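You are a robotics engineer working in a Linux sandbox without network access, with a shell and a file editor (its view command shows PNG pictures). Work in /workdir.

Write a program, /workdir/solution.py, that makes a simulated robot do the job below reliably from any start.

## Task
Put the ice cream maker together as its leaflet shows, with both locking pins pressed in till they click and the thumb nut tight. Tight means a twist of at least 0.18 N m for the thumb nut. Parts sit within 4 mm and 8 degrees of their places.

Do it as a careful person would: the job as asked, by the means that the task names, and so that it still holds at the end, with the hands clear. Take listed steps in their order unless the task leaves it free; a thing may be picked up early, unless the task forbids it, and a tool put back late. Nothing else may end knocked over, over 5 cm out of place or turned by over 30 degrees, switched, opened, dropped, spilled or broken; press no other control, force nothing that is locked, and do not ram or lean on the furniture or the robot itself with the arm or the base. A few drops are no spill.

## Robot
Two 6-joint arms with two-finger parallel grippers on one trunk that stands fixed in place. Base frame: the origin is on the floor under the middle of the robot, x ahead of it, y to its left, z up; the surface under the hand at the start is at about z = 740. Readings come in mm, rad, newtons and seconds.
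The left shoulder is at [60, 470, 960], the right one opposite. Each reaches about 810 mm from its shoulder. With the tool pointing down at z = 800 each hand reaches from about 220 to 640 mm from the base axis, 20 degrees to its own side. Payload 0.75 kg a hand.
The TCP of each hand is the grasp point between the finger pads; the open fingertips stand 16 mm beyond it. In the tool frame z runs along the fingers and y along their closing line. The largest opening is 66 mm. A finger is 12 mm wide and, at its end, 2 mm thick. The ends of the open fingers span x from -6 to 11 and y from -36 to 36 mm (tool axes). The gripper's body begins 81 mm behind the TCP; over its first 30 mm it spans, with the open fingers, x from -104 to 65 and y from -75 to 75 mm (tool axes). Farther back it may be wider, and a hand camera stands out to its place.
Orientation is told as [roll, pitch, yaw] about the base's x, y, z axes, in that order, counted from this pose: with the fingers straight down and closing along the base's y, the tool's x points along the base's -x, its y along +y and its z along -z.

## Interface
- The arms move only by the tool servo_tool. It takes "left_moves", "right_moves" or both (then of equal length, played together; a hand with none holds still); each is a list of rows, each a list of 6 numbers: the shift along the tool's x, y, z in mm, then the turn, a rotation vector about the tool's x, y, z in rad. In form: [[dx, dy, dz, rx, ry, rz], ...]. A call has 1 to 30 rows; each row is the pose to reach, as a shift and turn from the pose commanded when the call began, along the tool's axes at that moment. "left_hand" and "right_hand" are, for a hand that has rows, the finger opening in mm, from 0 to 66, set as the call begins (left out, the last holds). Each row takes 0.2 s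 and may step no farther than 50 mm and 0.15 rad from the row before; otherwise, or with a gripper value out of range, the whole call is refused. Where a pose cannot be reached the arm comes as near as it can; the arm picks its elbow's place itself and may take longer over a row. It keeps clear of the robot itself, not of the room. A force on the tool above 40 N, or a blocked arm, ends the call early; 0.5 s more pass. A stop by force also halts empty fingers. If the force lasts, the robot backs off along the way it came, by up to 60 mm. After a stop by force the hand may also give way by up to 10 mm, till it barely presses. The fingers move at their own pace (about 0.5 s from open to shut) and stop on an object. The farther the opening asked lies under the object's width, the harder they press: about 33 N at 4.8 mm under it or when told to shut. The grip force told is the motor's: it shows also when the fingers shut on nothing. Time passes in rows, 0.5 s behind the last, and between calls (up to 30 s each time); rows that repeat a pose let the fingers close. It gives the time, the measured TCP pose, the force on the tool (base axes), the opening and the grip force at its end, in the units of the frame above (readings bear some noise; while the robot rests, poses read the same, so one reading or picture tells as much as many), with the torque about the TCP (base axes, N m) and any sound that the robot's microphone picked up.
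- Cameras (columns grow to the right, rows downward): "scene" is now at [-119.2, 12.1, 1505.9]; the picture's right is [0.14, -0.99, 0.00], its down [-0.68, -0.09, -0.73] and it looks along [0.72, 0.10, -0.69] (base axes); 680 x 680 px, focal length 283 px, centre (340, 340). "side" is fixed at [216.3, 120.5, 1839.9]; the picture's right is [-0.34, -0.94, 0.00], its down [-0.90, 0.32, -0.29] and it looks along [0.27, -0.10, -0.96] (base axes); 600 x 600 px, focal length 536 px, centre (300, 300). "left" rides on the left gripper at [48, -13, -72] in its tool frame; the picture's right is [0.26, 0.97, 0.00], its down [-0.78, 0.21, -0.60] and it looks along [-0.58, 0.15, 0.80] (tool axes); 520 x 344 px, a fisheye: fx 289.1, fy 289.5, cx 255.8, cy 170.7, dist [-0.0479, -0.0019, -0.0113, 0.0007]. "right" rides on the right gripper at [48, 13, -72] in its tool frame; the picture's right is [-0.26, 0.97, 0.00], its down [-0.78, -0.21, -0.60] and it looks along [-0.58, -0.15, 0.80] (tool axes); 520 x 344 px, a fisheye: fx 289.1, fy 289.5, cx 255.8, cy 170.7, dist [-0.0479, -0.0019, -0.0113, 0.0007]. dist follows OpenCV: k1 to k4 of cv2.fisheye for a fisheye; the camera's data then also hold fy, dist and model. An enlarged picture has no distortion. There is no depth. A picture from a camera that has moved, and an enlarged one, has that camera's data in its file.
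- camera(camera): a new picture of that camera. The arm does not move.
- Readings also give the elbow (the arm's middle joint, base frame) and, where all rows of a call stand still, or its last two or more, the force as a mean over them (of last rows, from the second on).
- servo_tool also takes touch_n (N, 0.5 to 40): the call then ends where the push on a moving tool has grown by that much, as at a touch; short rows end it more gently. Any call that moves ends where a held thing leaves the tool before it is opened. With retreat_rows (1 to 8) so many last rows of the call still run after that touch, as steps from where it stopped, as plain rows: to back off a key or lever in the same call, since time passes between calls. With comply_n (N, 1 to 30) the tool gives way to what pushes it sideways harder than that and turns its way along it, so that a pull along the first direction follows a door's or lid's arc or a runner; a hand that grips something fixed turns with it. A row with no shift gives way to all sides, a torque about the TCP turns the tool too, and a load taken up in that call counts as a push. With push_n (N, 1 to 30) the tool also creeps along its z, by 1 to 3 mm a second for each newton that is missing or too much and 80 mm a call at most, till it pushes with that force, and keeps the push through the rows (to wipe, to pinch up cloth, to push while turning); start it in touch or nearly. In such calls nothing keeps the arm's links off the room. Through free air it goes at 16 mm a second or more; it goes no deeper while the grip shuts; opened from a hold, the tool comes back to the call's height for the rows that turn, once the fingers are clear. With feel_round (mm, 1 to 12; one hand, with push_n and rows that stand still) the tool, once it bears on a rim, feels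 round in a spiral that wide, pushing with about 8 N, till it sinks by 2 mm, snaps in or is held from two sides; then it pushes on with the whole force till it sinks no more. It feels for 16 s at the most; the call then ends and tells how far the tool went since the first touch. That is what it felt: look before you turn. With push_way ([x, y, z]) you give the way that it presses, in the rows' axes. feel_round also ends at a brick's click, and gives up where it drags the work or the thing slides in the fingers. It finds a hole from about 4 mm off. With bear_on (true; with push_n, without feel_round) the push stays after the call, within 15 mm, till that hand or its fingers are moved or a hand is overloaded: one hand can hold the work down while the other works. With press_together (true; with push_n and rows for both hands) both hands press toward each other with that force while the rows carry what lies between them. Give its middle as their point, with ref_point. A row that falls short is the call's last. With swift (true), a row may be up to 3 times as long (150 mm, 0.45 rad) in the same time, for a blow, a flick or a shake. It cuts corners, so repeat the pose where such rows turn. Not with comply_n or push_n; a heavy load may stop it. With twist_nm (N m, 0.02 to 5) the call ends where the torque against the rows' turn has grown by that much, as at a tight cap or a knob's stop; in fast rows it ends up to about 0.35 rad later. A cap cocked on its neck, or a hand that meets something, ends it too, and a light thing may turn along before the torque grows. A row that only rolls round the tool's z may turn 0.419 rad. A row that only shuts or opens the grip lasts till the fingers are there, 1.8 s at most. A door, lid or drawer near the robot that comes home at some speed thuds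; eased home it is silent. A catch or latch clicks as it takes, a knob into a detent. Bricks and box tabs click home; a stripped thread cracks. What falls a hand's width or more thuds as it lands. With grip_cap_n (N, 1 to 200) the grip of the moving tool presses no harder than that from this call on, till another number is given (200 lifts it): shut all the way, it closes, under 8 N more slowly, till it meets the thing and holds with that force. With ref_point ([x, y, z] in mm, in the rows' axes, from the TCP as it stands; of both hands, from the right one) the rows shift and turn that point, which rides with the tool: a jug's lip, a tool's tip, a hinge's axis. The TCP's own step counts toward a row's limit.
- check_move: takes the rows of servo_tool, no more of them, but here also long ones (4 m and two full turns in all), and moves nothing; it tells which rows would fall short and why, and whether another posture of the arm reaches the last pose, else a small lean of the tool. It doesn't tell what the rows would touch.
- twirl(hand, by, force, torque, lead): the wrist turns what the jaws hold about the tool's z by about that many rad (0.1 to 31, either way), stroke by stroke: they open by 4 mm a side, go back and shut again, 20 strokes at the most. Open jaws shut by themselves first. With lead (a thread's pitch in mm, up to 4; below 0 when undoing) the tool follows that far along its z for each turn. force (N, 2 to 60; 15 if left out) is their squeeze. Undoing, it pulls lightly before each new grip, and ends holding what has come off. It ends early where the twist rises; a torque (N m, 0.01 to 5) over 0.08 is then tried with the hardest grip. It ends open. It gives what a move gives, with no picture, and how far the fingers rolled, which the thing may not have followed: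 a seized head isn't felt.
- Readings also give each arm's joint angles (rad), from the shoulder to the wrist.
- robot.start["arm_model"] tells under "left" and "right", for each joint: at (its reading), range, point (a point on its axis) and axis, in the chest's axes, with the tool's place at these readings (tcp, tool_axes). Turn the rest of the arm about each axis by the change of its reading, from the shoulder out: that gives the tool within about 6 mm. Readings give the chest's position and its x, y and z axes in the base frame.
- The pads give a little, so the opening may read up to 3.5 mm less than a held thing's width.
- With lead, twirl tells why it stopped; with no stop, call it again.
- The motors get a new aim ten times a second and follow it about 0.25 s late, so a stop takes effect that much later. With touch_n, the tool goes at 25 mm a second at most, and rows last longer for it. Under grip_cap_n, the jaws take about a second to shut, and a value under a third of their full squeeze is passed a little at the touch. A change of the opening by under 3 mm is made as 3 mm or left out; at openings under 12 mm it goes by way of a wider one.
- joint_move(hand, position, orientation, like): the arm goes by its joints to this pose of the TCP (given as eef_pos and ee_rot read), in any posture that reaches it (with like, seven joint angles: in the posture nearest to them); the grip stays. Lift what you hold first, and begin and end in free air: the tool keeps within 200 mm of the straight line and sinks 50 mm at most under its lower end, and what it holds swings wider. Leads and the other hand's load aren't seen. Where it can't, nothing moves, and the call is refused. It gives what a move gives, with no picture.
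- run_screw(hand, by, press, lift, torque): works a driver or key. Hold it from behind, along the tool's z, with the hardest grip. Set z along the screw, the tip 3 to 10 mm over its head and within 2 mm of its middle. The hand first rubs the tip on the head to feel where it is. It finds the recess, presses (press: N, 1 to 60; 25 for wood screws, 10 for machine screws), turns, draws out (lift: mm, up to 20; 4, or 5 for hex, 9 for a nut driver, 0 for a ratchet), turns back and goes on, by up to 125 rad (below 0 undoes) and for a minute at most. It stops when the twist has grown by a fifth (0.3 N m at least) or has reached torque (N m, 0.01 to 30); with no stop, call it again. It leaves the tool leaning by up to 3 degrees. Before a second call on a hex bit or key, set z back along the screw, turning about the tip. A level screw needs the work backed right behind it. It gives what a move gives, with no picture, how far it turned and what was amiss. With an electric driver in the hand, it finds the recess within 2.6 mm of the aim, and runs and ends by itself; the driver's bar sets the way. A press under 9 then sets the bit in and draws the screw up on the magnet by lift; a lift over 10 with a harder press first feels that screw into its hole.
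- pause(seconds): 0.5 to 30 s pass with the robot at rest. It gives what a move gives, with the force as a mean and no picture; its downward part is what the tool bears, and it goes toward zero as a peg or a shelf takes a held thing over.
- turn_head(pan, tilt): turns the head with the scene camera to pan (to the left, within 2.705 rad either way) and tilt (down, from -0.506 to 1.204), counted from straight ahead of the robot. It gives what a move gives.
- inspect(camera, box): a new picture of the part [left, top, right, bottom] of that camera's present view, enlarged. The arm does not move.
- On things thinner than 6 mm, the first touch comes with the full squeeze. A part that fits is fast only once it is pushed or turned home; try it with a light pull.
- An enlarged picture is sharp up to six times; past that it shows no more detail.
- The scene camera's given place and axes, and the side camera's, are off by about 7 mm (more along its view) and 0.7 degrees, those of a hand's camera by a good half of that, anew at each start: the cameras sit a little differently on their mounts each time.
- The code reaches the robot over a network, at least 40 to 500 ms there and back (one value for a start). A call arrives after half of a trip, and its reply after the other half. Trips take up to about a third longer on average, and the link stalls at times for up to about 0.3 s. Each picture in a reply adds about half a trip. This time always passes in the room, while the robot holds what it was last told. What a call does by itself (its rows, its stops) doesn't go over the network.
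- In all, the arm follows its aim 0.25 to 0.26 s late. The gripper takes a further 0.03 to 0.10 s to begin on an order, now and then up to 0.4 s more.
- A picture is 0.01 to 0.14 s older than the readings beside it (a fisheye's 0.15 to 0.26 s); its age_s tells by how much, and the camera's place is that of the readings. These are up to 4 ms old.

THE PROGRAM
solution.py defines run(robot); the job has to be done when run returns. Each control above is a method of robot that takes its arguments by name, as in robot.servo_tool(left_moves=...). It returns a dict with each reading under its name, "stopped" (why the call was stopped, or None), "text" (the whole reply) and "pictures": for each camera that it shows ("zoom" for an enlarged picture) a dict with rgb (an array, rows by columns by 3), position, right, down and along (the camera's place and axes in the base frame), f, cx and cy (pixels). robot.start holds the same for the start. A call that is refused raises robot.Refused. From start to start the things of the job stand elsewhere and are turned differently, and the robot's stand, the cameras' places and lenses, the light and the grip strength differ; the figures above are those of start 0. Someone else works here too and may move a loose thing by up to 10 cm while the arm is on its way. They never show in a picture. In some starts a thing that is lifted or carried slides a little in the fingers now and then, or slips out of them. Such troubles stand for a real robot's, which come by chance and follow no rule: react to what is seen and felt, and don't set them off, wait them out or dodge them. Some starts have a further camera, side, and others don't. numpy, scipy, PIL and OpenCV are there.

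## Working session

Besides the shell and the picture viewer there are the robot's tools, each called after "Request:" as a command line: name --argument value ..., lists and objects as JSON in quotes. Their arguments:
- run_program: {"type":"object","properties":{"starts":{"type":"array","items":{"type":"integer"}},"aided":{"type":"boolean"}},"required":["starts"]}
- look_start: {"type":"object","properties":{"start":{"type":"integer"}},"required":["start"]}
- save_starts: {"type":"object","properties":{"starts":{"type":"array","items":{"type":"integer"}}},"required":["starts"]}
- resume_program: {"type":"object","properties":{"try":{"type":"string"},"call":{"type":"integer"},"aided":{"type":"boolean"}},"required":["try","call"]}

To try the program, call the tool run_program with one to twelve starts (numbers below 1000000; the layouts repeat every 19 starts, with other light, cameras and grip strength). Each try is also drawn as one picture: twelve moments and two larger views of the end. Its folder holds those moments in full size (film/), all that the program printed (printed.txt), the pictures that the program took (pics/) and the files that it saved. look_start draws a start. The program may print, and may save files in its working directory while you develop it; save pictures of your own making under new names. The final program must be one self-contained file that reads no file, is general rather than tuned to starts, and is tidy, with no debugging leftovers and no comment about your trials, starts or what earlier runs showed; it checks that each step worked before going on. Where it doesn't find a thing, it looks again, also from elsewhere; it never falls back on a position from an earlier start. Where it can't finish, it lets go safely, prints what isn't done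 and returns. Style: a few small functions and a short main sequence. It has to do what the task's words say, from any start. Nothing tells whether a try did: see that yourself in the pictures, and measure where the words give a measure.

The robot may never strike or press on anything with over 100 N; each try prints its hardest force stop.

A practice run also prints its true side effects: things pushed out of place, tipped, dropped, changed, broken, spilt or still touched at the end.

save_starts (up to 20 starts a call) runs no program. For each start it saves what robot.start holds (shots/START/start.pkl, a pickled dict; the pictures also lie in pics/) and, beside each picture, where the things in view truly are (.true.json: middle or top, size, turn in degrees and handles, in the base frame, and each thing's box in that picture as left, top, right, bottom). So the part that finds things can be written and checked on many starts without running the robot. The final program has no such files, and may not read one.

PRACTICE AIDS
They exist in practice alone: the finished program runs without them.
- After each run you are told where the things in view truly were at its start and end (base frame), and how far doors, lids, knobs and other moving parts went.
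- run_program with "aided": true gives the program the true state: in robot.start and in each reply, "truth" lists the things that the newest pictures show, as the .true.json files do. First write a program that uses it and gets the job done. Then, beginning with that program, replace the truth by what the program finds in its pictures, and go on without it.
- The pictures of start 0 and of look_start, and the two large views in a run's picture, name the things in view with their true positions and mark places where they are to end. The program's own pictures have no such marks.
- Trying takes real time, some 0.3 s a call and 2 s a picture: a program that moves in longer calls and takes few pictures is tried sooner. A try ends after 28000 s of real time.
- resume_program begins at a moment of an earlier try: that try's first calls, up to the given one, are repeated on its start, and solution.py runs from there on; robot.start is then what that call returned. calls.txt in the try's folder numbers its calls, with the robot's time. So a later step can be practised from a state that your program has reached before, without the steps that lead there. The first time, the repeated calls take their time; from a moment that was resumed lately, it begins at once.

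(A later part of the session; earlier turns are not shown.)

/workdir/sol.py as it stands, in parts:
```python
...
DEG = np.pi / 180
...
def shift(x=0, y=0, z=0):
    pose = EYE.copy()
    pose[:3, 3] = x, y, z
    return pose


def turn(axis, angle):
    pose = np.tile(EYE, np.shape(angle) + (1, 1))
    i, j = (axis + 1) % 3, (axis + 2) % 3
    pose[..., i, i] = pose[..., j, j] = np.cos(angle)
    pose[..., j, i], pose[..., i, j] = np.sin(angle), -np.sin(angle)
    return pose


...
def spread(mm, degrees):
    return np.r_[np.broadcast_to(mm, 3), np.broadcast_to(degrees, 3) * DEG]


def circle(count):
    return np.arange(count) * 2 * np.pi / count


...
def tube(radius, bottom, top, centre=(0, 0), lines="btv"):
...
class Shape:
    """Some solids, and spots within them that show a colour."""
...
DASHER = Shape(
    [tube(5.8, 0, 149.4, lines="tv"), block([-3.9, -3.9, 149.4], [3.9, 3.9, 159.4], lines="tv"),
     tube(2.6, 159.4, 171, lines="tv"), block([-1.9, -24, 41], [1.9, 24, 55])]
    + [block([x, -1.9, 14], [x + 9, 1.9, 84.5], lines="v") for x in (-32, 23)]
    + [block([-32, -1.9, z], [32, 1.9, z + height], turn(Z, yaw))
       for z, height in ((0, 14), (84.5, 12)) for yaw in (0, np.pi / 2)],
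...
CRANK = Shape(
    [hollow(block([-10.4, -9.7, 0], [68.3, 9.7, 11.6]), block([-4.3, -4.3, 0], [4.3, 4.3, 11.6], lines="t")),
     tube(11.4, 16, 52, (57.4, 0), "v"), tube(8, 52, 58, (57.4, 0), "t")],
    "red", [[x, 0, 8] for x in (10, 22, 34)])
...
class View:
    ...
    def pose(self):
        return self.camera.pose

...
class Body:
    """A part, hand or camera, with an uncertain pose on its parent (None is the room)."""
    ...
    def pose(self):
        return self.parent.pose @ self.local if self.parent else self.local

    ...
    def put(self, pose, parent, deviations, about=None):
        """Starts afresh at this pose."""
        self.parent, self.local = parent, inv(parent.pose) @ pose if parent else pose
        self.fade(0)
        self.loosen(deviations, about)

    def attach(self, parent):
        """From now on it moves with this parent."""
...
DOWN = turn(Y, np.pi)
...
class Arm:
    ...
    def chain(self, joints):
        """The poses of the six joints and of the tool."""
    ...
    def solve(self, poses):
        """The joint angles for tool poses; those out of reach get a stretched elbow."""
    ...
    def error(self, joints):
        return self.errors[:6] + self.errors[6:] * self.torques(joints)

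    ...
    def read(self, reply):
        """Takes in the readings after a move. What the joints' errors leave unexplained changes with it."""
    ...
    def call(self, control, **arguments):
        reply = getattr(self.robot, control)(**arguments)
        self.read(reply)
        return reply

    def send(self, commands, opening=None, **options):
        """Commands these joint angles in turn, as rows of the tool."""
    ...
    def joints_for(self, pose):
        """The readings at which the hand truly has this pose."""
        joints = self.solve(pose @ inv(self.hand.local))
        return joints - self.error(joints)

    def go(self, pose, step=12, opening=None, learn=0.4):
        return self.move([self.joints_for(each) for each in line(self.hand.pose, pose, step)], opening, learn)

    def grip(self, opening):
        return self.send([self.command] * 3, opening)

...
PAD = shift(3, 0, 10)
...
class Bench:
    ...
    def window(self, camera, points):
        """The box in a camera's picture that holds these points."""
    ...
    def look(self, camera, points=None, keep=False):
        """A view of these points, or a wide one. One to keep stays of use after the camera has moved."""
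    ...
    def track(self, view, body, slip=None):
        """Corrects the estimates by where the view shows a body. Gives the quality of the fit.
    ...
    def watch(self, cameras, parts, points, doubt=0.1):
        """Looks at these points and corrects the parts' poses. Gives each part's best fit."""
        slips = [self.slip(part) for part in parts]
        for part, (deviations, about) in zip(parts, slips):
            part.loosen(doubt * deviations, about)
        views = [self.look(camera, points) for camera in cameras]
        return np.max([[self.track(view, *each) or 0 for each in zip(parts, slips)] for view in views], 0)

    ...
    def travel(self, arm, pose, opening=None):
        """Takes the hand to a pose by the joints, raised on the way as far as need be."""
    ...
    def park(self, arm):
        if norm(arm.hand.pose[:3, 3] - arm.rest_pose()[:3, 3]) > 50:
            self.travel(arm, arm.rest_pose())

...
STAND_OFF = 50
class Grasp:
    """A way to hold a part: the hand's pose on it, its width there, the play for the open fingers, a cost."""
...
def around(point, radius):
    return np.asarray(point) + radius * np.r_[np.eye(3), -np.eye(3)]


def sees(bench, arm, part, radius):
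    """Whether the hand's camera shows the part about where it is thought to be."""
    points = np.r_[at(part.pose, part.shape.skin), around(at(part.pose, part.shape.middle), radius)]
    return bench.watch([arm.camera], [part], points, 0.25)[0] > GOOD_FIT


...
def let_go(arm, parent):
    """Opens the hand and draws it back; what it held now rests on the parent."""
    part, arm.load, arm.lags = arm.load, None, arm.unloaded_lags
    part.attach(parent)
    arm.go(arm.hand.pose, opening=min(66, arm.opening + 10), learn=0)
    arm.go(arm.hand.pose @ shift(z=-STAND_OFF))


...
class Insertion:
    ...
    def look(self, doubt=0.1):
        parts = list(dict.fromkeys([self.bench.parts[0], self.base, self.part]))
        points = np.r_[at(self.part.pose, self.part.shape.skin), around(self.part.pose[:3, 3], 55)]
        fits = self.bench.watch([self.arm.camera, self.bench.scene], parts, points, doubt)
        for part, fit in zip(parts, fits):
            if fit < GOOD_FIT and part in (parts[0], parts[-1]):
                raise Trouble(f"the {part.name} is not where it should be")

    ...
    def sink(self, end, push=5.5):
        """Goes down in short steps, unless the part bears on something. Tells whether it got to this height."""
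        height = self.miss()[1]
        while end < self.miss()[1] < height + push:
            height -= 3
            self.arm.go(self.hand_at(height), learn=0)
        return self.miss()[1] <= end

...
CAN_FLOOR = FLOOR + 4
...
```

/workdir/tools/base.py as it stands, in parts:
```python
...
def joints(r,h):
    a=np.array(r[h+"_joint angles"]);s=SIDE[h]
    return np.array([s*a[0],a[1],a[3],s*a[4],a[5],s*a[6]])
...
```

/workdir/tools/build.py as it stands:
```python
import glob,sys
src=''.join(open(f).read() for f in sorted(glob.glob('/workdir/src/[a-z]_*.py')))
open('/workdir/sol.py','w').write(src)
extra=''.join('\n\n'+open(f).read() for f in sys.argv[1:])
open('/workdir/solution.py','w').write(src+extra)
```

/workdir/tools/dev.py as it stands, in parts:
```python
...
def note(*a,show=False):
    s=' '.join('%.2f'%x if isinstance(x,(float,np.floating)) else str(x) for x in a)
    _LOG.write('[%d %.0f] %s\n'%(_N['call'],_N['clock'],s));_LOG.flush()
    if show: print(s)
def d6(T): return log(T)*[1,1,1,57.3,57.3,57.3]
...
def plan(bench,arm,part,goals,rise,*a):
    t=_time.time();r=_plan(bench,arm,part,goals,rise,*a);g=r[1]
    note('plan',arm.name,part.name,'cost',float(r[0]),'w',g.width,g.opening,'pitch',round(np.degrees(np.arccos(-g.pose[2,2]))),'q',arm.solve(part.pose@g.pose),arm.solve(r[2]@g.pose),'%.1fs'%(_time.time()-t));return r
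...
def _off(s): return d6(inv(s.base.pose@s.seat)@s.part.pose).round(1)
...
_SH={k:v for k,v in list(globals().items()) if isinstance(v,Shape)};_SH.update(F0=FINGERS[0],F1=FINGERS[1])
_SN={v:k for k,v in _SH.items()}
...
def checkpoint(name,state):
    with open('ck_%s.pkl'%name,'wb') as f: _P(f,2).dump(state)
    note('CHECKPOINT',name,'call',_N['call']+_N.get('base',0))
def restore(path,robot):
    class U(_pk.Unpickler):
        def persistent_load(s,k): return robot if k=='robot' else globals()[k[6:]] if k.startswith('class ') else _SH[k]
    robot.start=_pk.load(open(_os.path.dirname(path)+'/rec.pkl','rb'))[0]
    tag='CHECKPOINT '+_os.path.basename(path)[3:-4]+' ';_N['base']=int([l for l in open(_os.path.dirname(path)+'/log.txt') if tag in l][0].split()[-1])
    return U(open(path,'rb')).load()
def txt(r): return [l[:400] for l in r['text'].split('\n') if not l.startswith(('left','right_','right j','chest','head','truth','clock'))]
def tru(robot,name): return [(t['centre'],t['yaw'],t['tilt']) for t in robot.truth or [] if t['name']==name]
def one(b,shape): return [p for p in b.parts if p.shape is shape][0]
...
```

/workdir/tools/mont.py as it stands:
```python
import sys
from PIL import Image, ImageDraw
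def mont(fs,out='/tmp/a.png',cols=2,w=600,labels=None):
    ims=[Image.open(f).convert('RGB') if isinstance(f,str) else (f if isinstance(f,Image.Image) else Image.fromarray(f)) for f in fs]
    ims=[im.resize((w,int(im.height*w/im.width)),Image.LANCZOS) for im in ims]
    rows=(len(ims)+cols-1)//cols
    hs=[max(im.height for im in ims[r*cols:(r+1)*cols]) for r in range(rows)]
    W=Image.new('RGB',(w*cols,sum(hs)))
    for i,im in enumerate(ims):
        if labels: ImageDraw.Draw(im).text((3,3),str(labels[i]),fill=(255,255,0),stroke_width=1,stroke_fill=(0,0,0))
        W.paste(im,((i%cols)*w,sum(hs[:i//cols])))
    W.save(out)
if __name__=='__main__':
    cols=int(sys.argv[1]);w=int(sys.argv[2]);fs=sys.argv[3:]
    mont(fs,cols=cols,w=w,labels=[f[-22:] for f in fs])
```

```bash
cd /workdir; grep -v 'pic.*tub\|  move' runs/021_start41/log.txt | cut -c1-170 | head -70; python3 tools/mont.py 4 450 runs/021_start41/v00[23578].jpg runs/021_start41/v01[035678].jpg runs/021_start41/v011.jpg
```

```text
[2 769] plan right crank cost 1.65 w 19.40 35.40 pitch 0 q [ 0.38  0.43  2.1   0.    0.62 -0.82] [ 1.09  0.61  1.11 -0.01  1.41 -2.2 ] 0.2s
[4 774]   pic 1 right f584 crank 0.70 [ 0.3 -3.1  1.  -0.4  0.3 -0.4]
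[6 777]   pic 2 right f498 crank 0.72 [ 0.  -0.2  0.1 -0.  -0.  -0. ]
[8 782] grip right 0 19.40 32.60 [1.5, -1.0, 0.2]
[12 790]   pic 3 right f489 dasher 0.97 [-0.4  1.4  0.1  1.  -0.3  0.6]
[12 790]   pic 3 right f489 crank 0.84 [ 0.6 -0.3  0.2  0.1  1.8  0.8]
[12 790]   pic 4 scene f1621 crank 0.92 [-0.5 -0.9  0.1  0.1 -0.3  0.1]
[12 790] LOOK crank [-0.1 -1.3 42.8  0.2  2.6 -0.1] base [-0.6 -0.2 18.4  0.6  0.6 90.4] hand [-11.2  -0.1 -17.7   0.    1.5   1.2]
[15 794]   pic 5 right f488 crank 0.84 [ 0.   0.   0.1  0.1  0.2 -0. ]
[15 794]   pic 6 scene f1621 crank 0.83 [-0.4 -0.3  0.2  0.  -0.3  0.1]
[15 794] LOOK crank [-0.1  0.4 28.4 -0.1  0.1  0.1] base [-0.7 -0.3 18.4  0.6  0.6 90.4] hand [-11.3  -0.1 -17.5   0.1   1.4   1.2]
[17 799] AIM crank (25.6, 1.2) [ 0.   0.5 26.2  0.1 -0.   0.1]
[20 804] SINK crank (17.6,) True [-0.2 -0.3 15.8  0.1  0.1 -0.2]
[20 804] AIM crank (14, 0.5) [-0.2 -0.3 15.8  0.1  0.1 -0.2]
[23 808] SINK crank (6,) True [-0.5  0.1  4.4  0.3 -0.1 -0.2]
[26 813] SINK crank (-4, 4) False [-1.5 -1.1 -0.2 -0.3  0.4  0.1]
[30 817]   pic 7 right f467 dasher 0.47 [-0. -0.  0.  0.  0. -0.]
[30 817]   pic 7 right f467 crank 0.81 [ 4.2  0.9 -4.2  0.3  5.9 -0.8]
[30 817]   pic 8 scene f1621 crank 0.95 [-0.1 -0.3  0.1 -0.2  0.6 -0.2]
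[30 817] LOOK crank [-3.5 -0.2 -0.1 -0.1  3.9 -1.2] base [ 4.3 -0.3 17.5 -1.7 -1.8 90.9] hand 
[30 817] SEATED crank [-3.5 -0.2 -0.1 -0.1  3.9 -1.2]
[30 817] CHECKPOINT crank call 400
[32 828] plan left thumb nut cost 1.51 w 26.80 40.80 pitch 0 q [-0.48  0.59  1.76 -0.11  0.77 -1.77] [-1.11  0.7   0.92  0.04  1.51 -1.15] 0.9s
[34 834]   pic 9 left f606 thumb nut 0.61 [-0.8  0.5 -1.1  0.1 -1.5  0.1]
[36 837]   pic 10 left f769 thumb nut 0.66 [ 0.4 -0.3  0.2  0.3 -0.6  0.2]
[38 842] grip left 0 26.20 33.00 [-5.1, 1.9, 0.8]
[42 848]   pic 11 left f463 dasher 0.89 [ 0.2 -1.7  0.7  0.7 -0.  -1.3]
[42 848]   pic 11 left f463 thumb nut 0.69 [ 0.8 -1.8  0.7  3.4  0.5  0.3]
[42 848]   pic 12 scene f1621 thumb nut 0.89 [ 2.3 -0.9  4.4  0.4  7.2 -0.3]
[42 848] LOOK thumb nut [ 6.4 -2.5 64.6  3.9  8.5  1.6] base [ 4.9 -0.  18.2 -1.1 -1.3 89.6] hand [  -2.4    0.5  -13.6   11.5   -3.1 -156.7]
[45 854]   pic 13 left f465 thumb nut 0.63 [-1.8  0.8 -4.8 -0.9 -1.5  0. ]
[45 854]   pic 14 scene f1607 thumb nut 0.82 [ 0.   0.2  0.  -0.1 -0.1  0. ]
[45 854] LOOK thumb nut [-1.7 -0.4 11.8 -1.3 -1.6  0.5] base [ 4.9 -0.1 18.3 -1.  -1.2 89.6] hand [  -0.2    0.3  -17.9    9.2   -2.1 -156.8]
[50 864] AIM thumb nut (14, 0.5) [-0.   0.6 13.8 -0.  -0.   0.1]
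[52 864]   pic 15 left f465 thumb nut 0.66 [-0.   0.  -0.1 -0.2 -0.5  0. ]
[52 864]   pic 16 scene f1621 thumb nut 0.83 [ 0.  -0.1 -0.   0.1  0.1 -0. ]
[52 864] LOOK thumb nut [ 0.1  0.9 13.8 -0.2 -0.4 -0.1] base [ 4.9 -0.  18.3 -1.  -1.2 89.6] hand [  -0.2    0.3  -18.     8.6   -1.9 -156.8]
[55 871] AIM thumb nut (14, 0.5) [ 0.4 -0.1 13.5 -0.1 -0.1  0. ]
[55 871] CHECKPOINT nut call 425
[60 879] SINK thumb nut (0, 5) False [-1.2  0.5  3.9  0.7 -0.1  0.2]
[62 879]   pic 17 left f465 thumb nut 0.67 [-0.1  0.1 -0.1 -0.5 -0.8 -0. ]
[62 879]   pic 18 scene f1607 thumb nut 0.83 [ 0. -0. -0.  0. -0. -0.]
[62 879] LOOK thumb nut [-1.2  0.7  4.3  0.2 -0.9  0. ] base [ 4.9 -0.  18.3 -1.  -1.2 89.6] hand [  -0.2    0.3  -18.2    7.4   -1.5 -156.9]
[62 879] NUT [-1.2  0.7  4.3  0.2 -0.9  0. ] [([319.0, -5.0, 932.0], 13.0, 0)]
[62 879] calls 62 pics 18 clock 878.80 real 312
```

View /tmp/a.png

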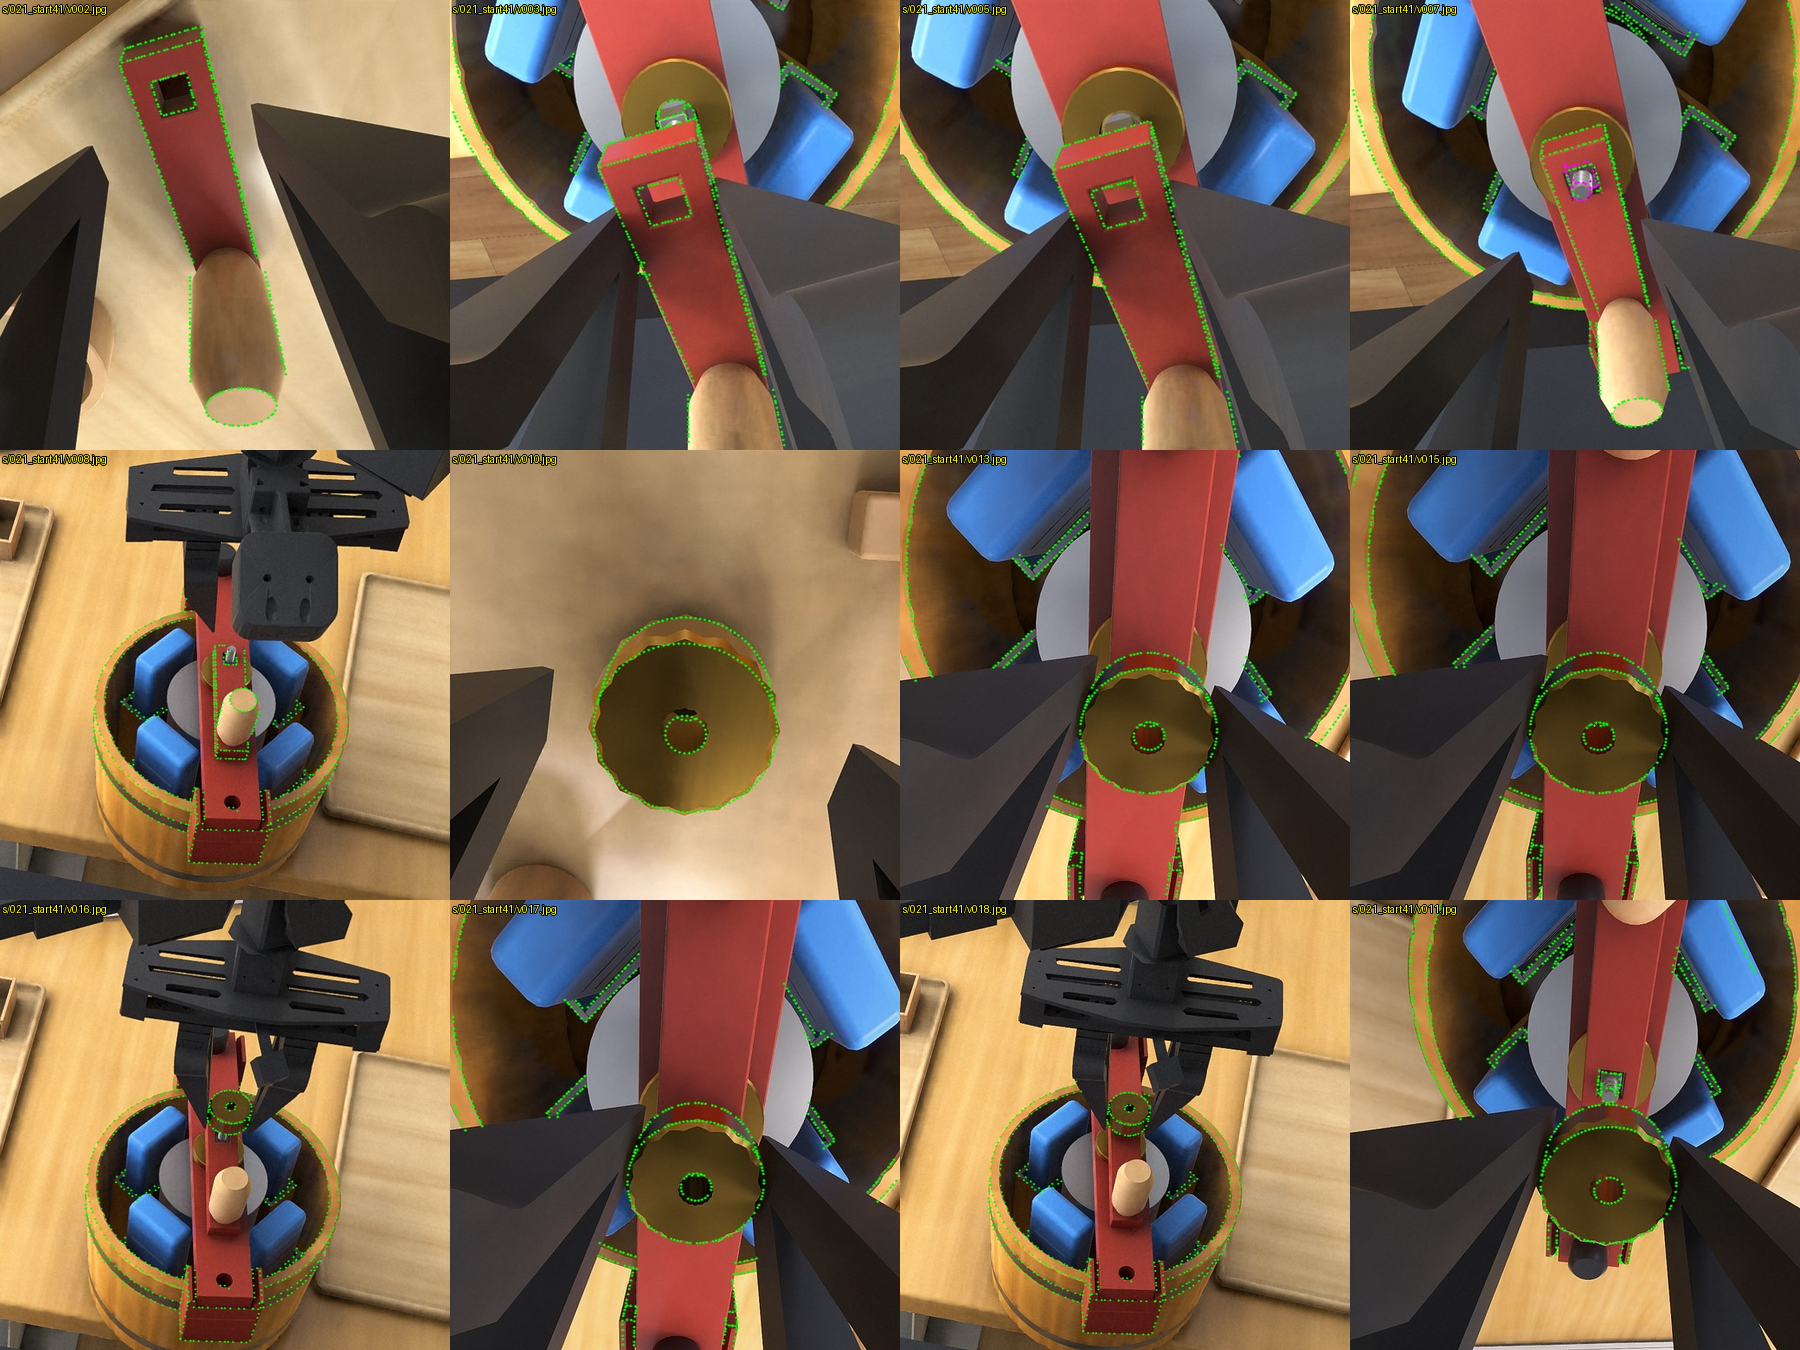

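```bash
cd /workdir; cat > e3.py <<'E'
@guarded
def run(robot):
    b,job=restore('/workdir/runs/021_start41/ck_nut.pkl',robot);tub=b.parts[0];dasher=one(b,DASHER);arm=job.arm
    job.sink(0,4);note('NUT',_off(job),show=True);checkpoint('on',(b,job))
    for by in(1.5,3.2,6.3,6.3,6.3):
        r=arm.call('twirl',hand='left',by=by,force=15,torque=.25,lead=1)
        v=b.look(b.scene,around(job.part.pose[:3,3],70));cv2.imwrite('t%d.png'%_N['call'],v.rgb[...,::-1])
        note(by,r['clock'],arm.hand.pose[:3,3],arm.joints[5],arm.opening,r['left_ft_force'],r['left_ft_torque'],txt(r),tru(robot,'thumb nut'),tru(robot,'hand crank'),tru(robot,'ice cream tub'),show=True)
E
python3 tools/build.py tools/dev.py e3.py
```

```text
(no output)
```

Request:
resume_program --try "021_start41" --call 425 --aided true

```text
start 41: the program ran to its end; ended at 987 s after 15 calls; force stops 0; side effects: none; picture: runs/022_start41/film.png
truly, at the start (base frame, mm): ice cream tub middle [500.0, 34.0, 818.0], turned 11.0 degrees; ice pack middle [431.0, 318.0, 808.0], turned -105.0 degrees; ice pack middle [496.0, 390.0, 808.0], turned 99.0 degrees; ice pack middle [555.0, 275.0, 808.0], turned 0.0 degrees; ice pack middle [555.0, 215.0, 808.0], turned 0.0 degrees; cream can middle [482.0, -202.0, 803.0], turned 2.0 degrees; dasher middle [646.0, -259.0, 825.0], turned -128.0 degrees; cream can lid middle [385.0, -169.0, 757.0], turned -93.0 degrees; cross bar middle [333.0, 396.0, 760.0], turned -72.0 degrees; hand crank middle [402.0, -316.0, 775.0], turned 70.0 degrees; locking pin middle [475.0, 322.0, 757.0], turned -123.0 degrees; locking pin middle [609.0, 367.0, 753.0], turned -14.0 degrees; thumb nut middle [438.0, 262.0, 754.0], turned 91.0 degrees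; ice pack tray middle [470.0, 305.0, 755.0], turned -90.0 degrees; cream can tray middle [441.0, -237.0, 753.0], turned -93.0 degrees
truly, at the end (base frame, mm): ice cream tub middle [318.0, -5.0, 818.0], turned 10.0 degrees; ice pack middle [350.0, 41.0, 816.0], turned -36.0 degrees; ice pack middle [273.0, 26.0, 816.0], turned 55.0 degrees; ice pack middle [364.0, -39.0, 816.0], turned 55.0 degrees; ice pack middle [284.0, -51.0, 816.0], turned -35.0 degrees; cream can middle [318.0, -4.0, 811.0], turned 30.0 degrees; dasher middle [318.0, -5.0, 843.0], turned 99.0 degrees; cream can lid middle [318.0, -4.0, 873.0], turned -77.0 degrees; cross bar middle [318.0, -5.0, 896.0], turned -170.0 degrees; hand crank middle [349.0, 0.0, 933.0], turned 9.0 degrees; locking pin middle [488.0, 313.0, 757.0], turned -123.0 degrees; locking pin middle [416.0, 12.0, 894.0], turned 27.0 degrees; thumb nut middle [318.0, -5.0, 932.0], turned 71.0 degrees; cream can tray middle [441.0, -237.0, 753.0], turned -93.0 degrees; ice pack tray middle [469.0, 305.0, 755.0], turned -90.0 degrees
NUT [-1.3  0.7  3.9  0.8  0.   0.1]
1.50 886.00 [315.78  -8.88 940.93] 0.46 41.50 [0.4, -0.2, 0.3] [0.05, 0.06, 0.0] ['fingers rolled: 1.501', 'strokes: 2'] [([318.0, -4.0, 932.0], -73.0, 0)] [([296.0, 18.0, 932.0], 134.0, 7)] [([318.0, -5.0, 818.0], 10.0, 0)]
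3.20 931.40 [315.43  -9.32 949.69] 1.99 65.50 [-3.7, 7.1, -1.5] [0.05, 0.1, 0.04] ['fingers rolled: 3.194', 'strokes: 5'] [([319.0, -5.0, 932.0], 105.0, 0)] [([349.0, 2.0, 932.0], 12.0, 7)] [([318.0, -5.0, 818.0], 10.0, 0)]
6.30 978.70 [315.11 -11.02 995.8 ] 2.39 66.00 [-4.9, 8.1, -7.5] [-0.23, -0.21, 0.05] ['stopped: the force on the tool changed by as much as was asked; the commanded pose is now the measured one', 'fingers rolled: 0.716', 'strokes: 2'] [([318.0, -5.0, 932.0], 71.0, 0)] [([349.0, 0.0, 933.0], 9.0, 7)] [([318.0, -5.0, 818.0], 10.0, 0)]
6.30 984.10 [316.3  -11.43 997.01] 2.39 0.00 [9.9, -16.6, 4.1] [0.23, 0.15, -0.05] ['fingers rolled: 0.0', 'strokes: 0', 'stopped: the jaws are shut, and hold nothing'] [([318.0, -5.0, 932.0], 71.0, 0)] [([349.0, 0.0, 933.0], 9.0, 7)] [([318.0, -5.0, 818.0], 10.0, 0)]
6.30 986.80 [316.2  -11.33 997.21] 2.39 0.00 [8.0, -13.5, 4.9] [0.17, 0.15, -0.03] ['fingers rolled: 0.0', 'strokes: 0', 'stopped: the jaws are shut, and hold nothing'] [([318.0, -5.0, 932.0], 71.0, 0)] [([349.0, 0.0, 933.0], 9.0, 7)] [([318.0, -5.0, 818.0], 10.0, 0)]
calls 15 pics 5 clock 986.80 real 197
```

```bash
cd /workdir; cat > e3.py <<'E'
SWEEP=Shape([tube(r,a,b,lines="") for r,a,b in((30,0,30),(43,30,50),(56,50,80),(85,80,105),(110,105,260))])
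HOLDS=[Grasp(shift(57.4,0,32)@turn(Z,y*DEG)@turn(Y,p*DEG)@turn(Z,f)@DOWN@inv(PAD),22.8,5,(y/50)**2) for y in range(-50,51,10) for p in range(40,101,10) for f in circle(2)]
_SN[SWEEP]='SWEEP';_SH['SWEEP']=SWEEP
@guarded
def run(robot):
    b,job=restore('/workdir/runs/022_start41/ck_on.pkl',robot);tub=b.parts[0];dasher=one(b,DASHER);crank=one(b,CRANK);arm=job.arm;nut=job.part;other=b.arms[1]
    let_go(arm,tub)
    crank.attach(tub);yaw=np.arctan2(dasher.local[1,0],dasher.local[0,0]);dasher.put(tub.pose@shift(z=CAN_FLOOR)@turn(Z,yaw),tub,spread(.4,[.1,.1,2]))
    axis=lambda:tub.pose@shift(z=CAN_FLOOR+161)
    b.watch([arm.camera,b.scene],[tub,crank,nut],around(nut.pose[:3,3],80),.3)
    note('nut',d6(inv(axis())@nut.pose),'crank',d6(crank.local),show=True)
    sweep=Body(b.belief,'sweep',SWEEP,None,axis());b.parts.append(sweep)
    c,g,_=plan(b,other,crank,crank.pose[None],0,HOLDS);b.parts.remove(sweep)
    note('hold',c,d6(g.pose),other.solve(crank.pose@g.pose),show=True)
    b.park(arm)
    b.travel(other,crank.pose@g.pose@shift(z=-STAND_OFF),g.opening+6);sees(b,other,crank,45)
    other.go(crank.pose@g.pose@shift(z=-22));sees(b,other,crank,30)
    for k in range(2): other.go(crank.pose@g.pose,7)
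    other.grip(24.5)
    def hand(h,roll):
        q=arm.joints_for(axis()@shift(z=19.5+h)@DOWN);q[5]=roll;return arm.chain(q+arm.error(q))[-1]@arm.hand.local
    b.travel(arm,hand(50,-2.6),36);b.watch([arm.camera,b.scene],[tub,crank,nut],around(nut.pose[:3,3],60),.1)
    for h in(20,5,5): arm.go(hand(h,-2.6),8)
    note('hand',d6(inv(axis())@arm.hand.pose@DOWN),show=True)
    checkpoint('ready',(b,job))
    def tz(r): return float(np.array(r['left_ft_torque'])@arm.hand.pose[:3,2])
    for stroke in range(7):
        arm.grip(0);L=[]
        try:
            for k in range(4):
                r=arm.send([arm.command+[0,0,0,0,0,1.3]],twist_nm=.15);L.append(round(tz(r),2))
        except Trouble: L.append('stop')
        v=b.look(b.scene,around(nut.pose[:3,3],90));b.track(v,nut,(spread([.5,.5,2],1),nut.pose))
        note(stroke,arm.opening,L,arm.joints[5],d6(inv(axis())@arm.hand.pose@DOWN)[:3],tru(robot,'thumb nut'),tru(robot,'hand crank'),show=True)
        if 'stop' in L: break
        arm.grip(35);arm.send([np.r_[arm.command[:5],-2.6]])
        arm.go(hand(max(0,3-stroke),-2.6),learn=0)
    checkpoint('snug',(b,job))
    for k in range(25):
        r=arm.send([arm.command+[0,0,0,0,0,.03]]*3);note(arm.command[5],arm.joints[5],tz(r),txt(r),show=True)
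        if abs(tz(r))>.35: break
    v=b.look(b.scene,around(nut.pose[:3,3],90));b.track(v,nut);note(tru(robot,'thumb nut'),tru(robot,'hand crank'),show=True)
E
python3 tools/build.py tools/dev.py e3.py; grep CHECK runs/022_start41/log.txt
```

```text
[5 879] CHECKPOINT on call 430
```

Request:
resume_program --try "022_start41" --call 430 --aided true

```text
start 41: the program ran to its end; ended at 1169 s after 117 calls; force stops 0; side effects: none; picture: runs/023_start41/film.png
truly, at the start (base frame, mm): ice cream tub middle [500.0, 34.0, 818.0], turned 11.0 degrees; ice pack middle [431.0, 318.0, 808.0], turned -105.0 degrees; ice pack middle [496.0, 390.0, 808.0], turned 99.0 degrees; ice pack middle [555.0, 275.0, 808.0], turned 0.0 degrees; ice pack middle [555.0, 215.0, 808.0], turned 0.0 degrees; cream can middle [482.0, -202.0, 803.0], turned 2.0 degrees; dasher middle [646.0, -259.0, 825.0], turned -128.0 degrees; cream can lid middle [385.0, -169.0, 757.0], turned -93.0 degrees; cross bar middle [333.0, 396.0, 760.0], turned -72.0 degrees; hand crank middle [402.0, -316.0, 775.0], turned 70.0 degrees; locking pin middle [475.0, 322.0, 757.0], turned -123.0 degrees; locking pin middle [609.0, 367.0, 753.0], turned -14.0 degrees; thumb nut middle [438.0, 262.0, 754.0], turned 91.0 degrees; ice pack tray middle [470.0, 305.0, 755.0], turned -90.0 degrees; cream can tray middle [441.0, -237.0, 753.0], turned -93.0 degrees
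truly, at the end (base frame, mm): ice cream tub middle [318.0, -5.0, 818.0], turned 10.0 degrees; ice pack middle [350.0, 41.0, 816.0], turned -36.0 degrees; ice pack middle [273.0, 26.0, 816.0], turned 55.0 degrees; ice pack middle [364.0, -39.0, 816.0], turned 55.0 degrees; ice pack middle [284.0, -51.0, 816.0], turned -35.0 degrees; cream can middle [318.0, -4.0, 811.0], turned 30.0 degrees; cream can lid middle [317.0, -4.0, 873.0], turned -77.0 degrees; cross bar middle [317.0, -4.0, 896.0], turned -170.0 degrees; hand crank middle [288.0, -9.0, 934.0], turned -172.0 degrees; locking pin middle [488.0, 313.0, 757.0], turned -123.0 degrees; locking pin middle [416.0, 12.0, 894.0], turned 27.0 degrees; thumb nut middle [317.0, -4.0, 926.0], turned 103.0 degrees; cream can tray middle [441.0, -237.0, 753.0], turned -93.0 degrees; ice pack tray middle [469.0, 305.0, 755.0], turned -90.0 degrees
nut [   1.91    0.14    4.36    0.65   -1.12 -165.4 ] crank [  3.74  -0.19 165.89 -10.28  -0.05 179.01]
hold 17.10 [  66.73    0.     36.69  137.9    -0.   -115.71] [ 1.6   0.63  1.79 -1.62  1.46  2.41]
hand [-0.21  0.16 19.35  0.2  -0.25 79.33]
0 25.20 [-0.04, -0.05, -0.09, -0.02] 2.59 [ 0.89  0.42 21.1 ] [([317.0, -3.0, 934.0], 78.0, 0)] [([287.0, -9.0, 935.0], -172.0, 6)]
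1 25.50 [-0.05, -0.06, -0.04, -0.06] 2.59 [ 0.8  -0.17 23.31] [([316.0, -3.0, 931.0], 144.0, 1)] [([286.0, -9.0, 933.0], -172.0, 7)]
2 26.40 [-0.08, -0.0, -0.04, -0.08] 2.59 [ 0.34  0.11 22.83] [([318.0, -4.0, 932.0], -153.0, 0)] [([287.0, -9.0, 934.0], -173.0, 7)]
3 26.20 [-0.06, -0.08, -0.07, -0.04] 2.59 [ 0.84  0.02 21.73] [([317.0, -4.0, 929.0], -89.0, 0)] [([287.0, -9.0, 933.0], -173.0, 7)]
4 25.20 [-0.04, -0.01, -0.01, -0.07] 2.59 [ 0.34  0.11 21.93] [([317.0, -4.0, 932.0], -26.0, 0)] [([287.0, -9.0, 936.0], -173.0, 7)]
5 25.30 [-0.04, -0.0, -0.06, -0.07] 2.59 [ 0.29  0.42 21.32] [([316.0, -3.0, 928.0], 40.0, 0)] [([287.0, -9.0, 934.0], -172.0, 4)]
6 26.20 [-0.04, -0.03, -0.07, -0.04] 2.58 [-0.06  0.17 21.73] [([317.0, -4.0, 927.0], 103.0, 0)] [([288.0, -8.0, 935.0], -172.0, 1)]
-2.57 -2.58 -0.03 []
-2.54 -2.55 -0.03 []
-2.51 -2.52 -0.02 []
-2.48 -2.49 -0.04 []
-2.45 -2.46 -0.06 []
-2.42 -2.43 -0.04 []
-2.39 -2.39 -0.04 []
-2.36 -2.37 -0.03 []
-2.33 -2.34 -0.06 []
-2.30 -2.31 -0.02 []
-2.27 -2.27 -0.04 []
-2.24 -2.25 -0.03 []
-2.21 -2.22 -0.09 []
-2.18 -2.19 -0.01 []
-2.15 -2.15 -0.02 []
-2.12 -2.13 -0.03 []
-2.09 -2.09 -0.03 []
-2.06 -2.06 -0.02 []
-2.03 -2.03 -0.04 []
-2.00 -2.00 -0.05 []
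-1.97 -1.98 -0.05 []
-1.94 -1.94 -0.04 []
-1.91 -1.92 -0.05 []
-1.88 -1.89 -0.02 []
-1.85 -1.86 -0.04 []
[([317.0, -4.0, 926.0], 103.0, 0)] [([288.0, -9.0, 934.0], -172.0, 1)]
calls 117 pics 14 clock 1168.80 real 595
```

```bash
cd /workdir; grep CHECK runs/023_start41/log.txt; python3 - <<'E'
s=open('e3.py').read()
a=s.index("@guarded")
s=s[:a]+'''@guarded
def run(robot):
    b,job=restore('/workdir/runs/023_start41/ck_snug.pkl',robot);tub=b.parts[0];crank=one(b,CRANK);arm=job.arm;nut=job.part;other=b.arms[1]
    def tz(r): return float(np.array(r['left_ft_torque'])@arm.hand.pose[:3,2])
    arm.grip(0);L=[]
    for k in range(50):
        r=arm.send([arm.command+[0,0,0,0,0,.1 if not L or abs(L[-1][2])<.12 else .03]]*3);L.append((round(arm.command[5],2),round(arm.joints[5],3),round(tz(r),2)))
        if r.get('heard'): note(r['heard'],show=True)
        if abs(tz(r))>.4: break
    note(' '.join('%.2f/%.3f/%.2f'%x for x in L),show=True)
    v=b.look(b.scene,around(nut.pose[:3,3],90));b.track(v,nut);note(tru(robot,'thumb nut'),tru(robot,'hand crank'),show=True)
    arm.grip(35);v=b.look(b.scene,around(nut.pose[:3,3],60));b.track(v,nut);note(tru(robot,'thumb nut'),tru(robot,'hand crank'),show=True)
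'''
open('e3.py','w').write(s)
E
python3 tools/build.py tools/dev.py e3.py; python3 tools/mont.py 4 450 runs/023_start41/v00[1-8].jpg
```

```text
[21 930] CHECKPOINT ready call 451
[91 1136] CHECKPOINT snug call 521
```

View /tmp/a.png

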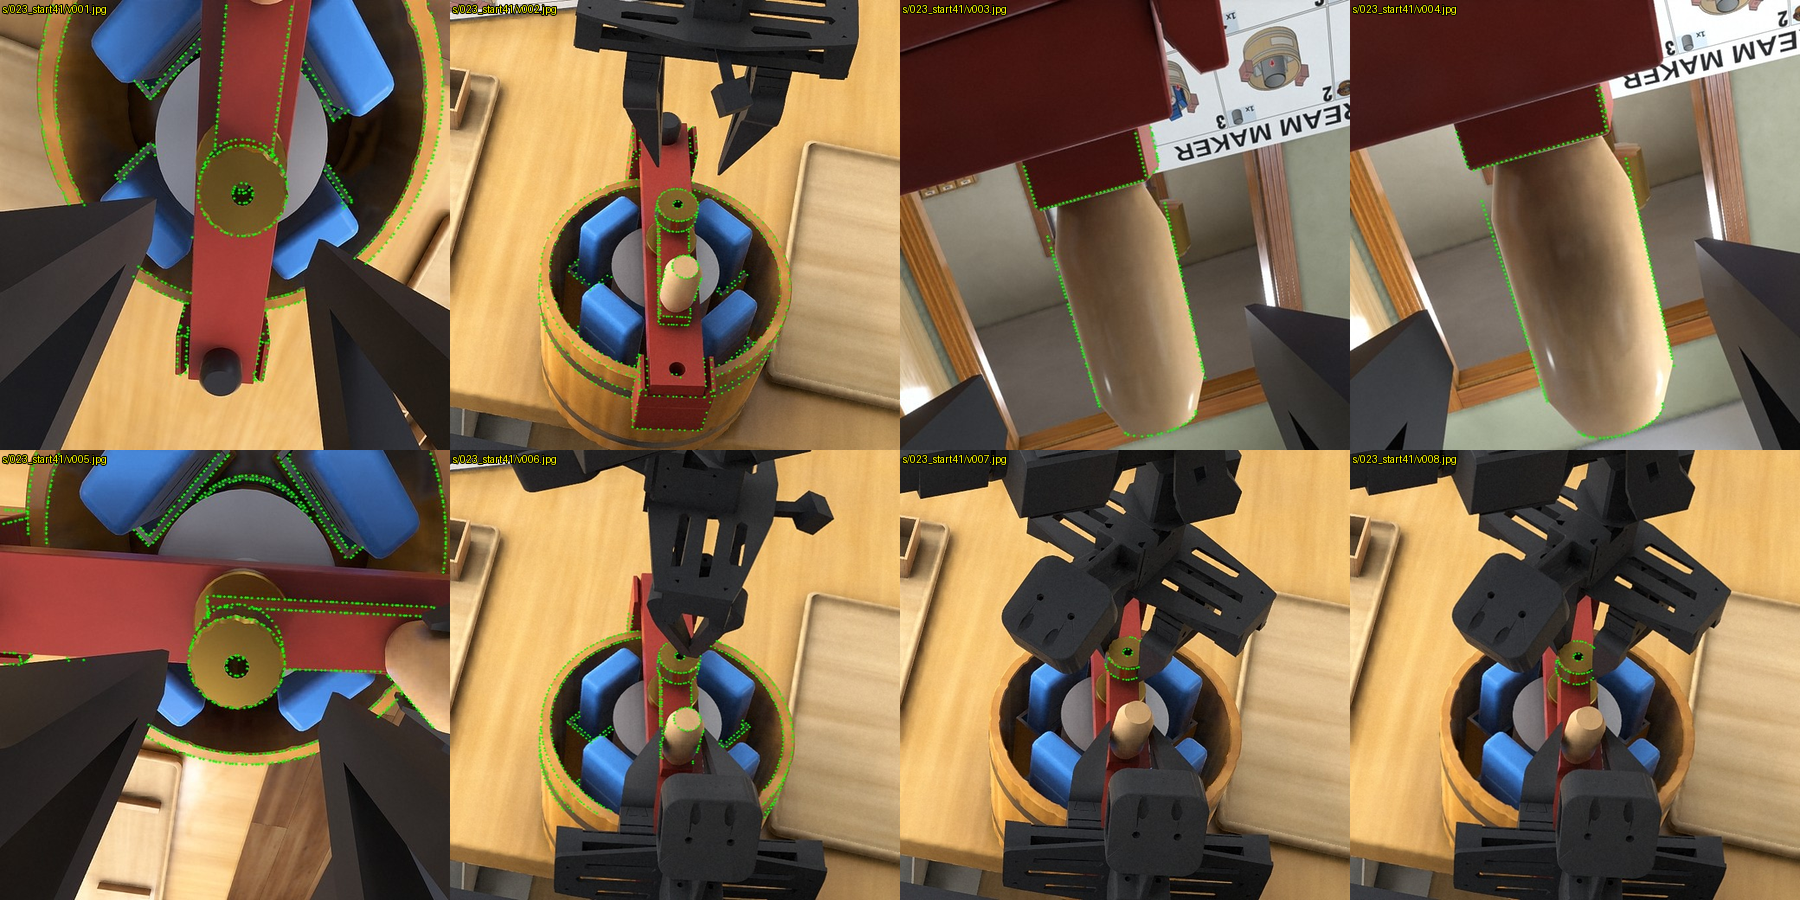

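Request:
resume_program --try "023_start41" --call 521 --aided true

```text
start 41: the program ran to its end; ended at 1206 s after 54 calls; force stops 0; side effects: none; picture: runs/024_start41/film.png
truly, at the start (base frame, mm): ice cream tub middle [500.0, 34.0, 818.0], turned 11.0 degrees; ice pack middle [431.0, 318.0, 808.0], turned -105.0 degrees; ice pack middle [496.0, 390.0, 808.0], turned 99.0 degrees; ice pack middle [555.0, 275.0, 808.0], turned 0.0 degrees; ice pack middle [555.0, 215.0, 808.0], turned 0.0 degrees; cream can middle [482.0, -202.0, 803.0], turned 2.0 degrees; dasher middle [646.0, -259.0, 825.0], turned -128.0 degrees; cream can lid middle [385.0, -169.0, 757.0], turned -93.0 degrees; cross bar middle [333.0, 396.0, 760.0], turned -72.0 degrees; hand crank middle [402.0, -316.0, 775.0], turned 70.0 degrees; locking pin middle [475.0, 322.0, 757.0], turned -123.0 degrees; locking pin middle [609.0, 367.0, 753.0], turned -14.0 degrees; thumb nut middle [438.0, 262.0, 754.0], turned 91.0 degrees; ice pack tray middle [470.0, 305.0, 755.0], turned -90.0 degrees; cream can tray middle [441.0, -237.0, 753.0], turned -93.0 degrees
truly, at the end (base frame, mm): ice cream tub middle [318.0, -5.0, 818.0], turned 10.0 degrees; ice pack middle [350.0, 40.0, 816.0], turned -36.0 degrees; ice pack middle [273.0, 26.0, 816.0], turned 55.0 degrees; ice pack middle [364.0, -39.0, 816.0], turned 55.0 degrees; ice pack middle [284.0, -51.0, 816.0], turned -35.0 degrees; cream can middle [317.0, -5.0, 811.0], turned 29.0 degrees; cream can lid middle [317.0, -5.0, 873.0], turned -78.0 degrees; cross bar middle [317.0, -5.0, 896.0], turned -170.0 degrees; hand crank middle [289.0, -9.0, 935.0], turned -174.0 degrees; locking pin middle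 [488.0, 313.0, 757.0], turned -123.0 degrees; locking pin middle [416.0, 12.0, 894.0], turned 27.0 degrees; thumb nut middle [317.0, -6.0, 926.0], turned -35.0 degrees; cream can tray middle [441.0, -237.0, 753.0], turned -93.0 degrees; ice pack tray middle [469.0, 305.0, 755.0], turned -90.0 degrees
-2.50/-2.505/-0.03 -2.40/-2.410/-0.07 -2.30/-2.307/-0.08 -2.20/-2.209/-0.08 -2.10/-2.107/-0.06 -2.00/-2.010/-0.03 -1.90/-1.910/-0.05 -1.80/-1.806/-0.06 -1.70/-1.707/-0.05 -1.60/-1.609/-0.02 -1.50/-1.507/-0.07 -1.40/-1.408/-0.07 -1.30/-1.306/-0.01 -1.20/-1.209/-0.08 -1.10/-1.115/-0.16 -1.07/-1.085/-0.16 -1.04/-1.059/-0.23 -1.01/-1.029/-0.24 -0.98/-1.002/-0.22 -0.95/-0.971/-0.30 -0.92/-0.945/-0.30 -0.89/-0.914/-0.28 -0.86/-0.888/-0.39 -0.83/-0.855/-0.36 -0.80/-0.830/-0.35 -0.77/-0.797/-0.37 -0.74/-0.766/-0.31 -0.71/-0.737/-0.27 -0.68/-0.704/-0.26 -0.65/-0.676/-0.25 -0.62/-0.645/-0.28 -0.59/-0.610/-0.23 -0.56/-0.572/-0.22 -0.53/-0.535/-0.01 -0.43/-0.440/-0.11 -0.33/-0.346/-0.13 -0.30/-0.313/-0.10 -0.20/-0.209/-0.14 -0.17/-0.180/-0.15 -0.14/-0.151/-0.14 -0.11/-0.122/-0.16 -0.08/-0.092/-0.14 -0.05/-0.066/-0.15 -0.02/-0.031/-0.16 0.01/-0.004/-0.17 0.04/0.023/-0.14 0.07/0.060/-0.16 0.10/0.084/-0.14 0.13/0.116/-0.19 0.16/0.149/-0.19
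[([316.0, -6.0, 926.0], -35.0, 0)] [([288.0, -9.0, 935.0], -175.0, 0)]
[([317.0, -6.0, 926.0], -35.0, 0)] [([289.0, -9.0, 935.0], -174.0, 0)]
calls 54 pics 2 clock 1205.40 real 308
```

```bash
cd /workdir; python3 - <<'E'
s=open('e3.py').read()
a=s.index("@guarded")
s=s[:a]+'''@guarded
def run(robot):
    b,job=restore('/workdir/runs/023_start41/ck_snug.pkl',robot);tub=b.parts[0];crank=one(b,CRANK);arm=job.arm;nut=job.part;other=b.arms[1]
    def tz(r): return float(np.array(r['left_ft_torque'])@arm.hand.pose[:3,2])
    arm.grip(0);r=arm.send([arm.command+[0,0,0,0,0,1.3]])
    for k in range(26):
        r=arm.send([arm.command+[0,0,0,0,0,.1 if k<14 else .2]]*3)
        b.robot.inspect(camera='scene',box=b.window(b.scene,around(nut.pose[:3,3],60)))
        n,c=tru(robot,'thumb nut'),tru(robot,'hand crank')
        note('%.0f'%np.degrees(arm.joints[5]),'lag %.1f'%np.degrees(arm.command[5]-arm.joints[5]),tz(r),arm.opening,n and (n[0][0][2],n[0][1]),c and (c[0][0][2],c[0][1:]),r.get('heard',''),show=True)
'''
open('e3.py','w').write(s)
E
python3 tools/build.py tools/dev.py e3.py
```

```text
(no output)
```

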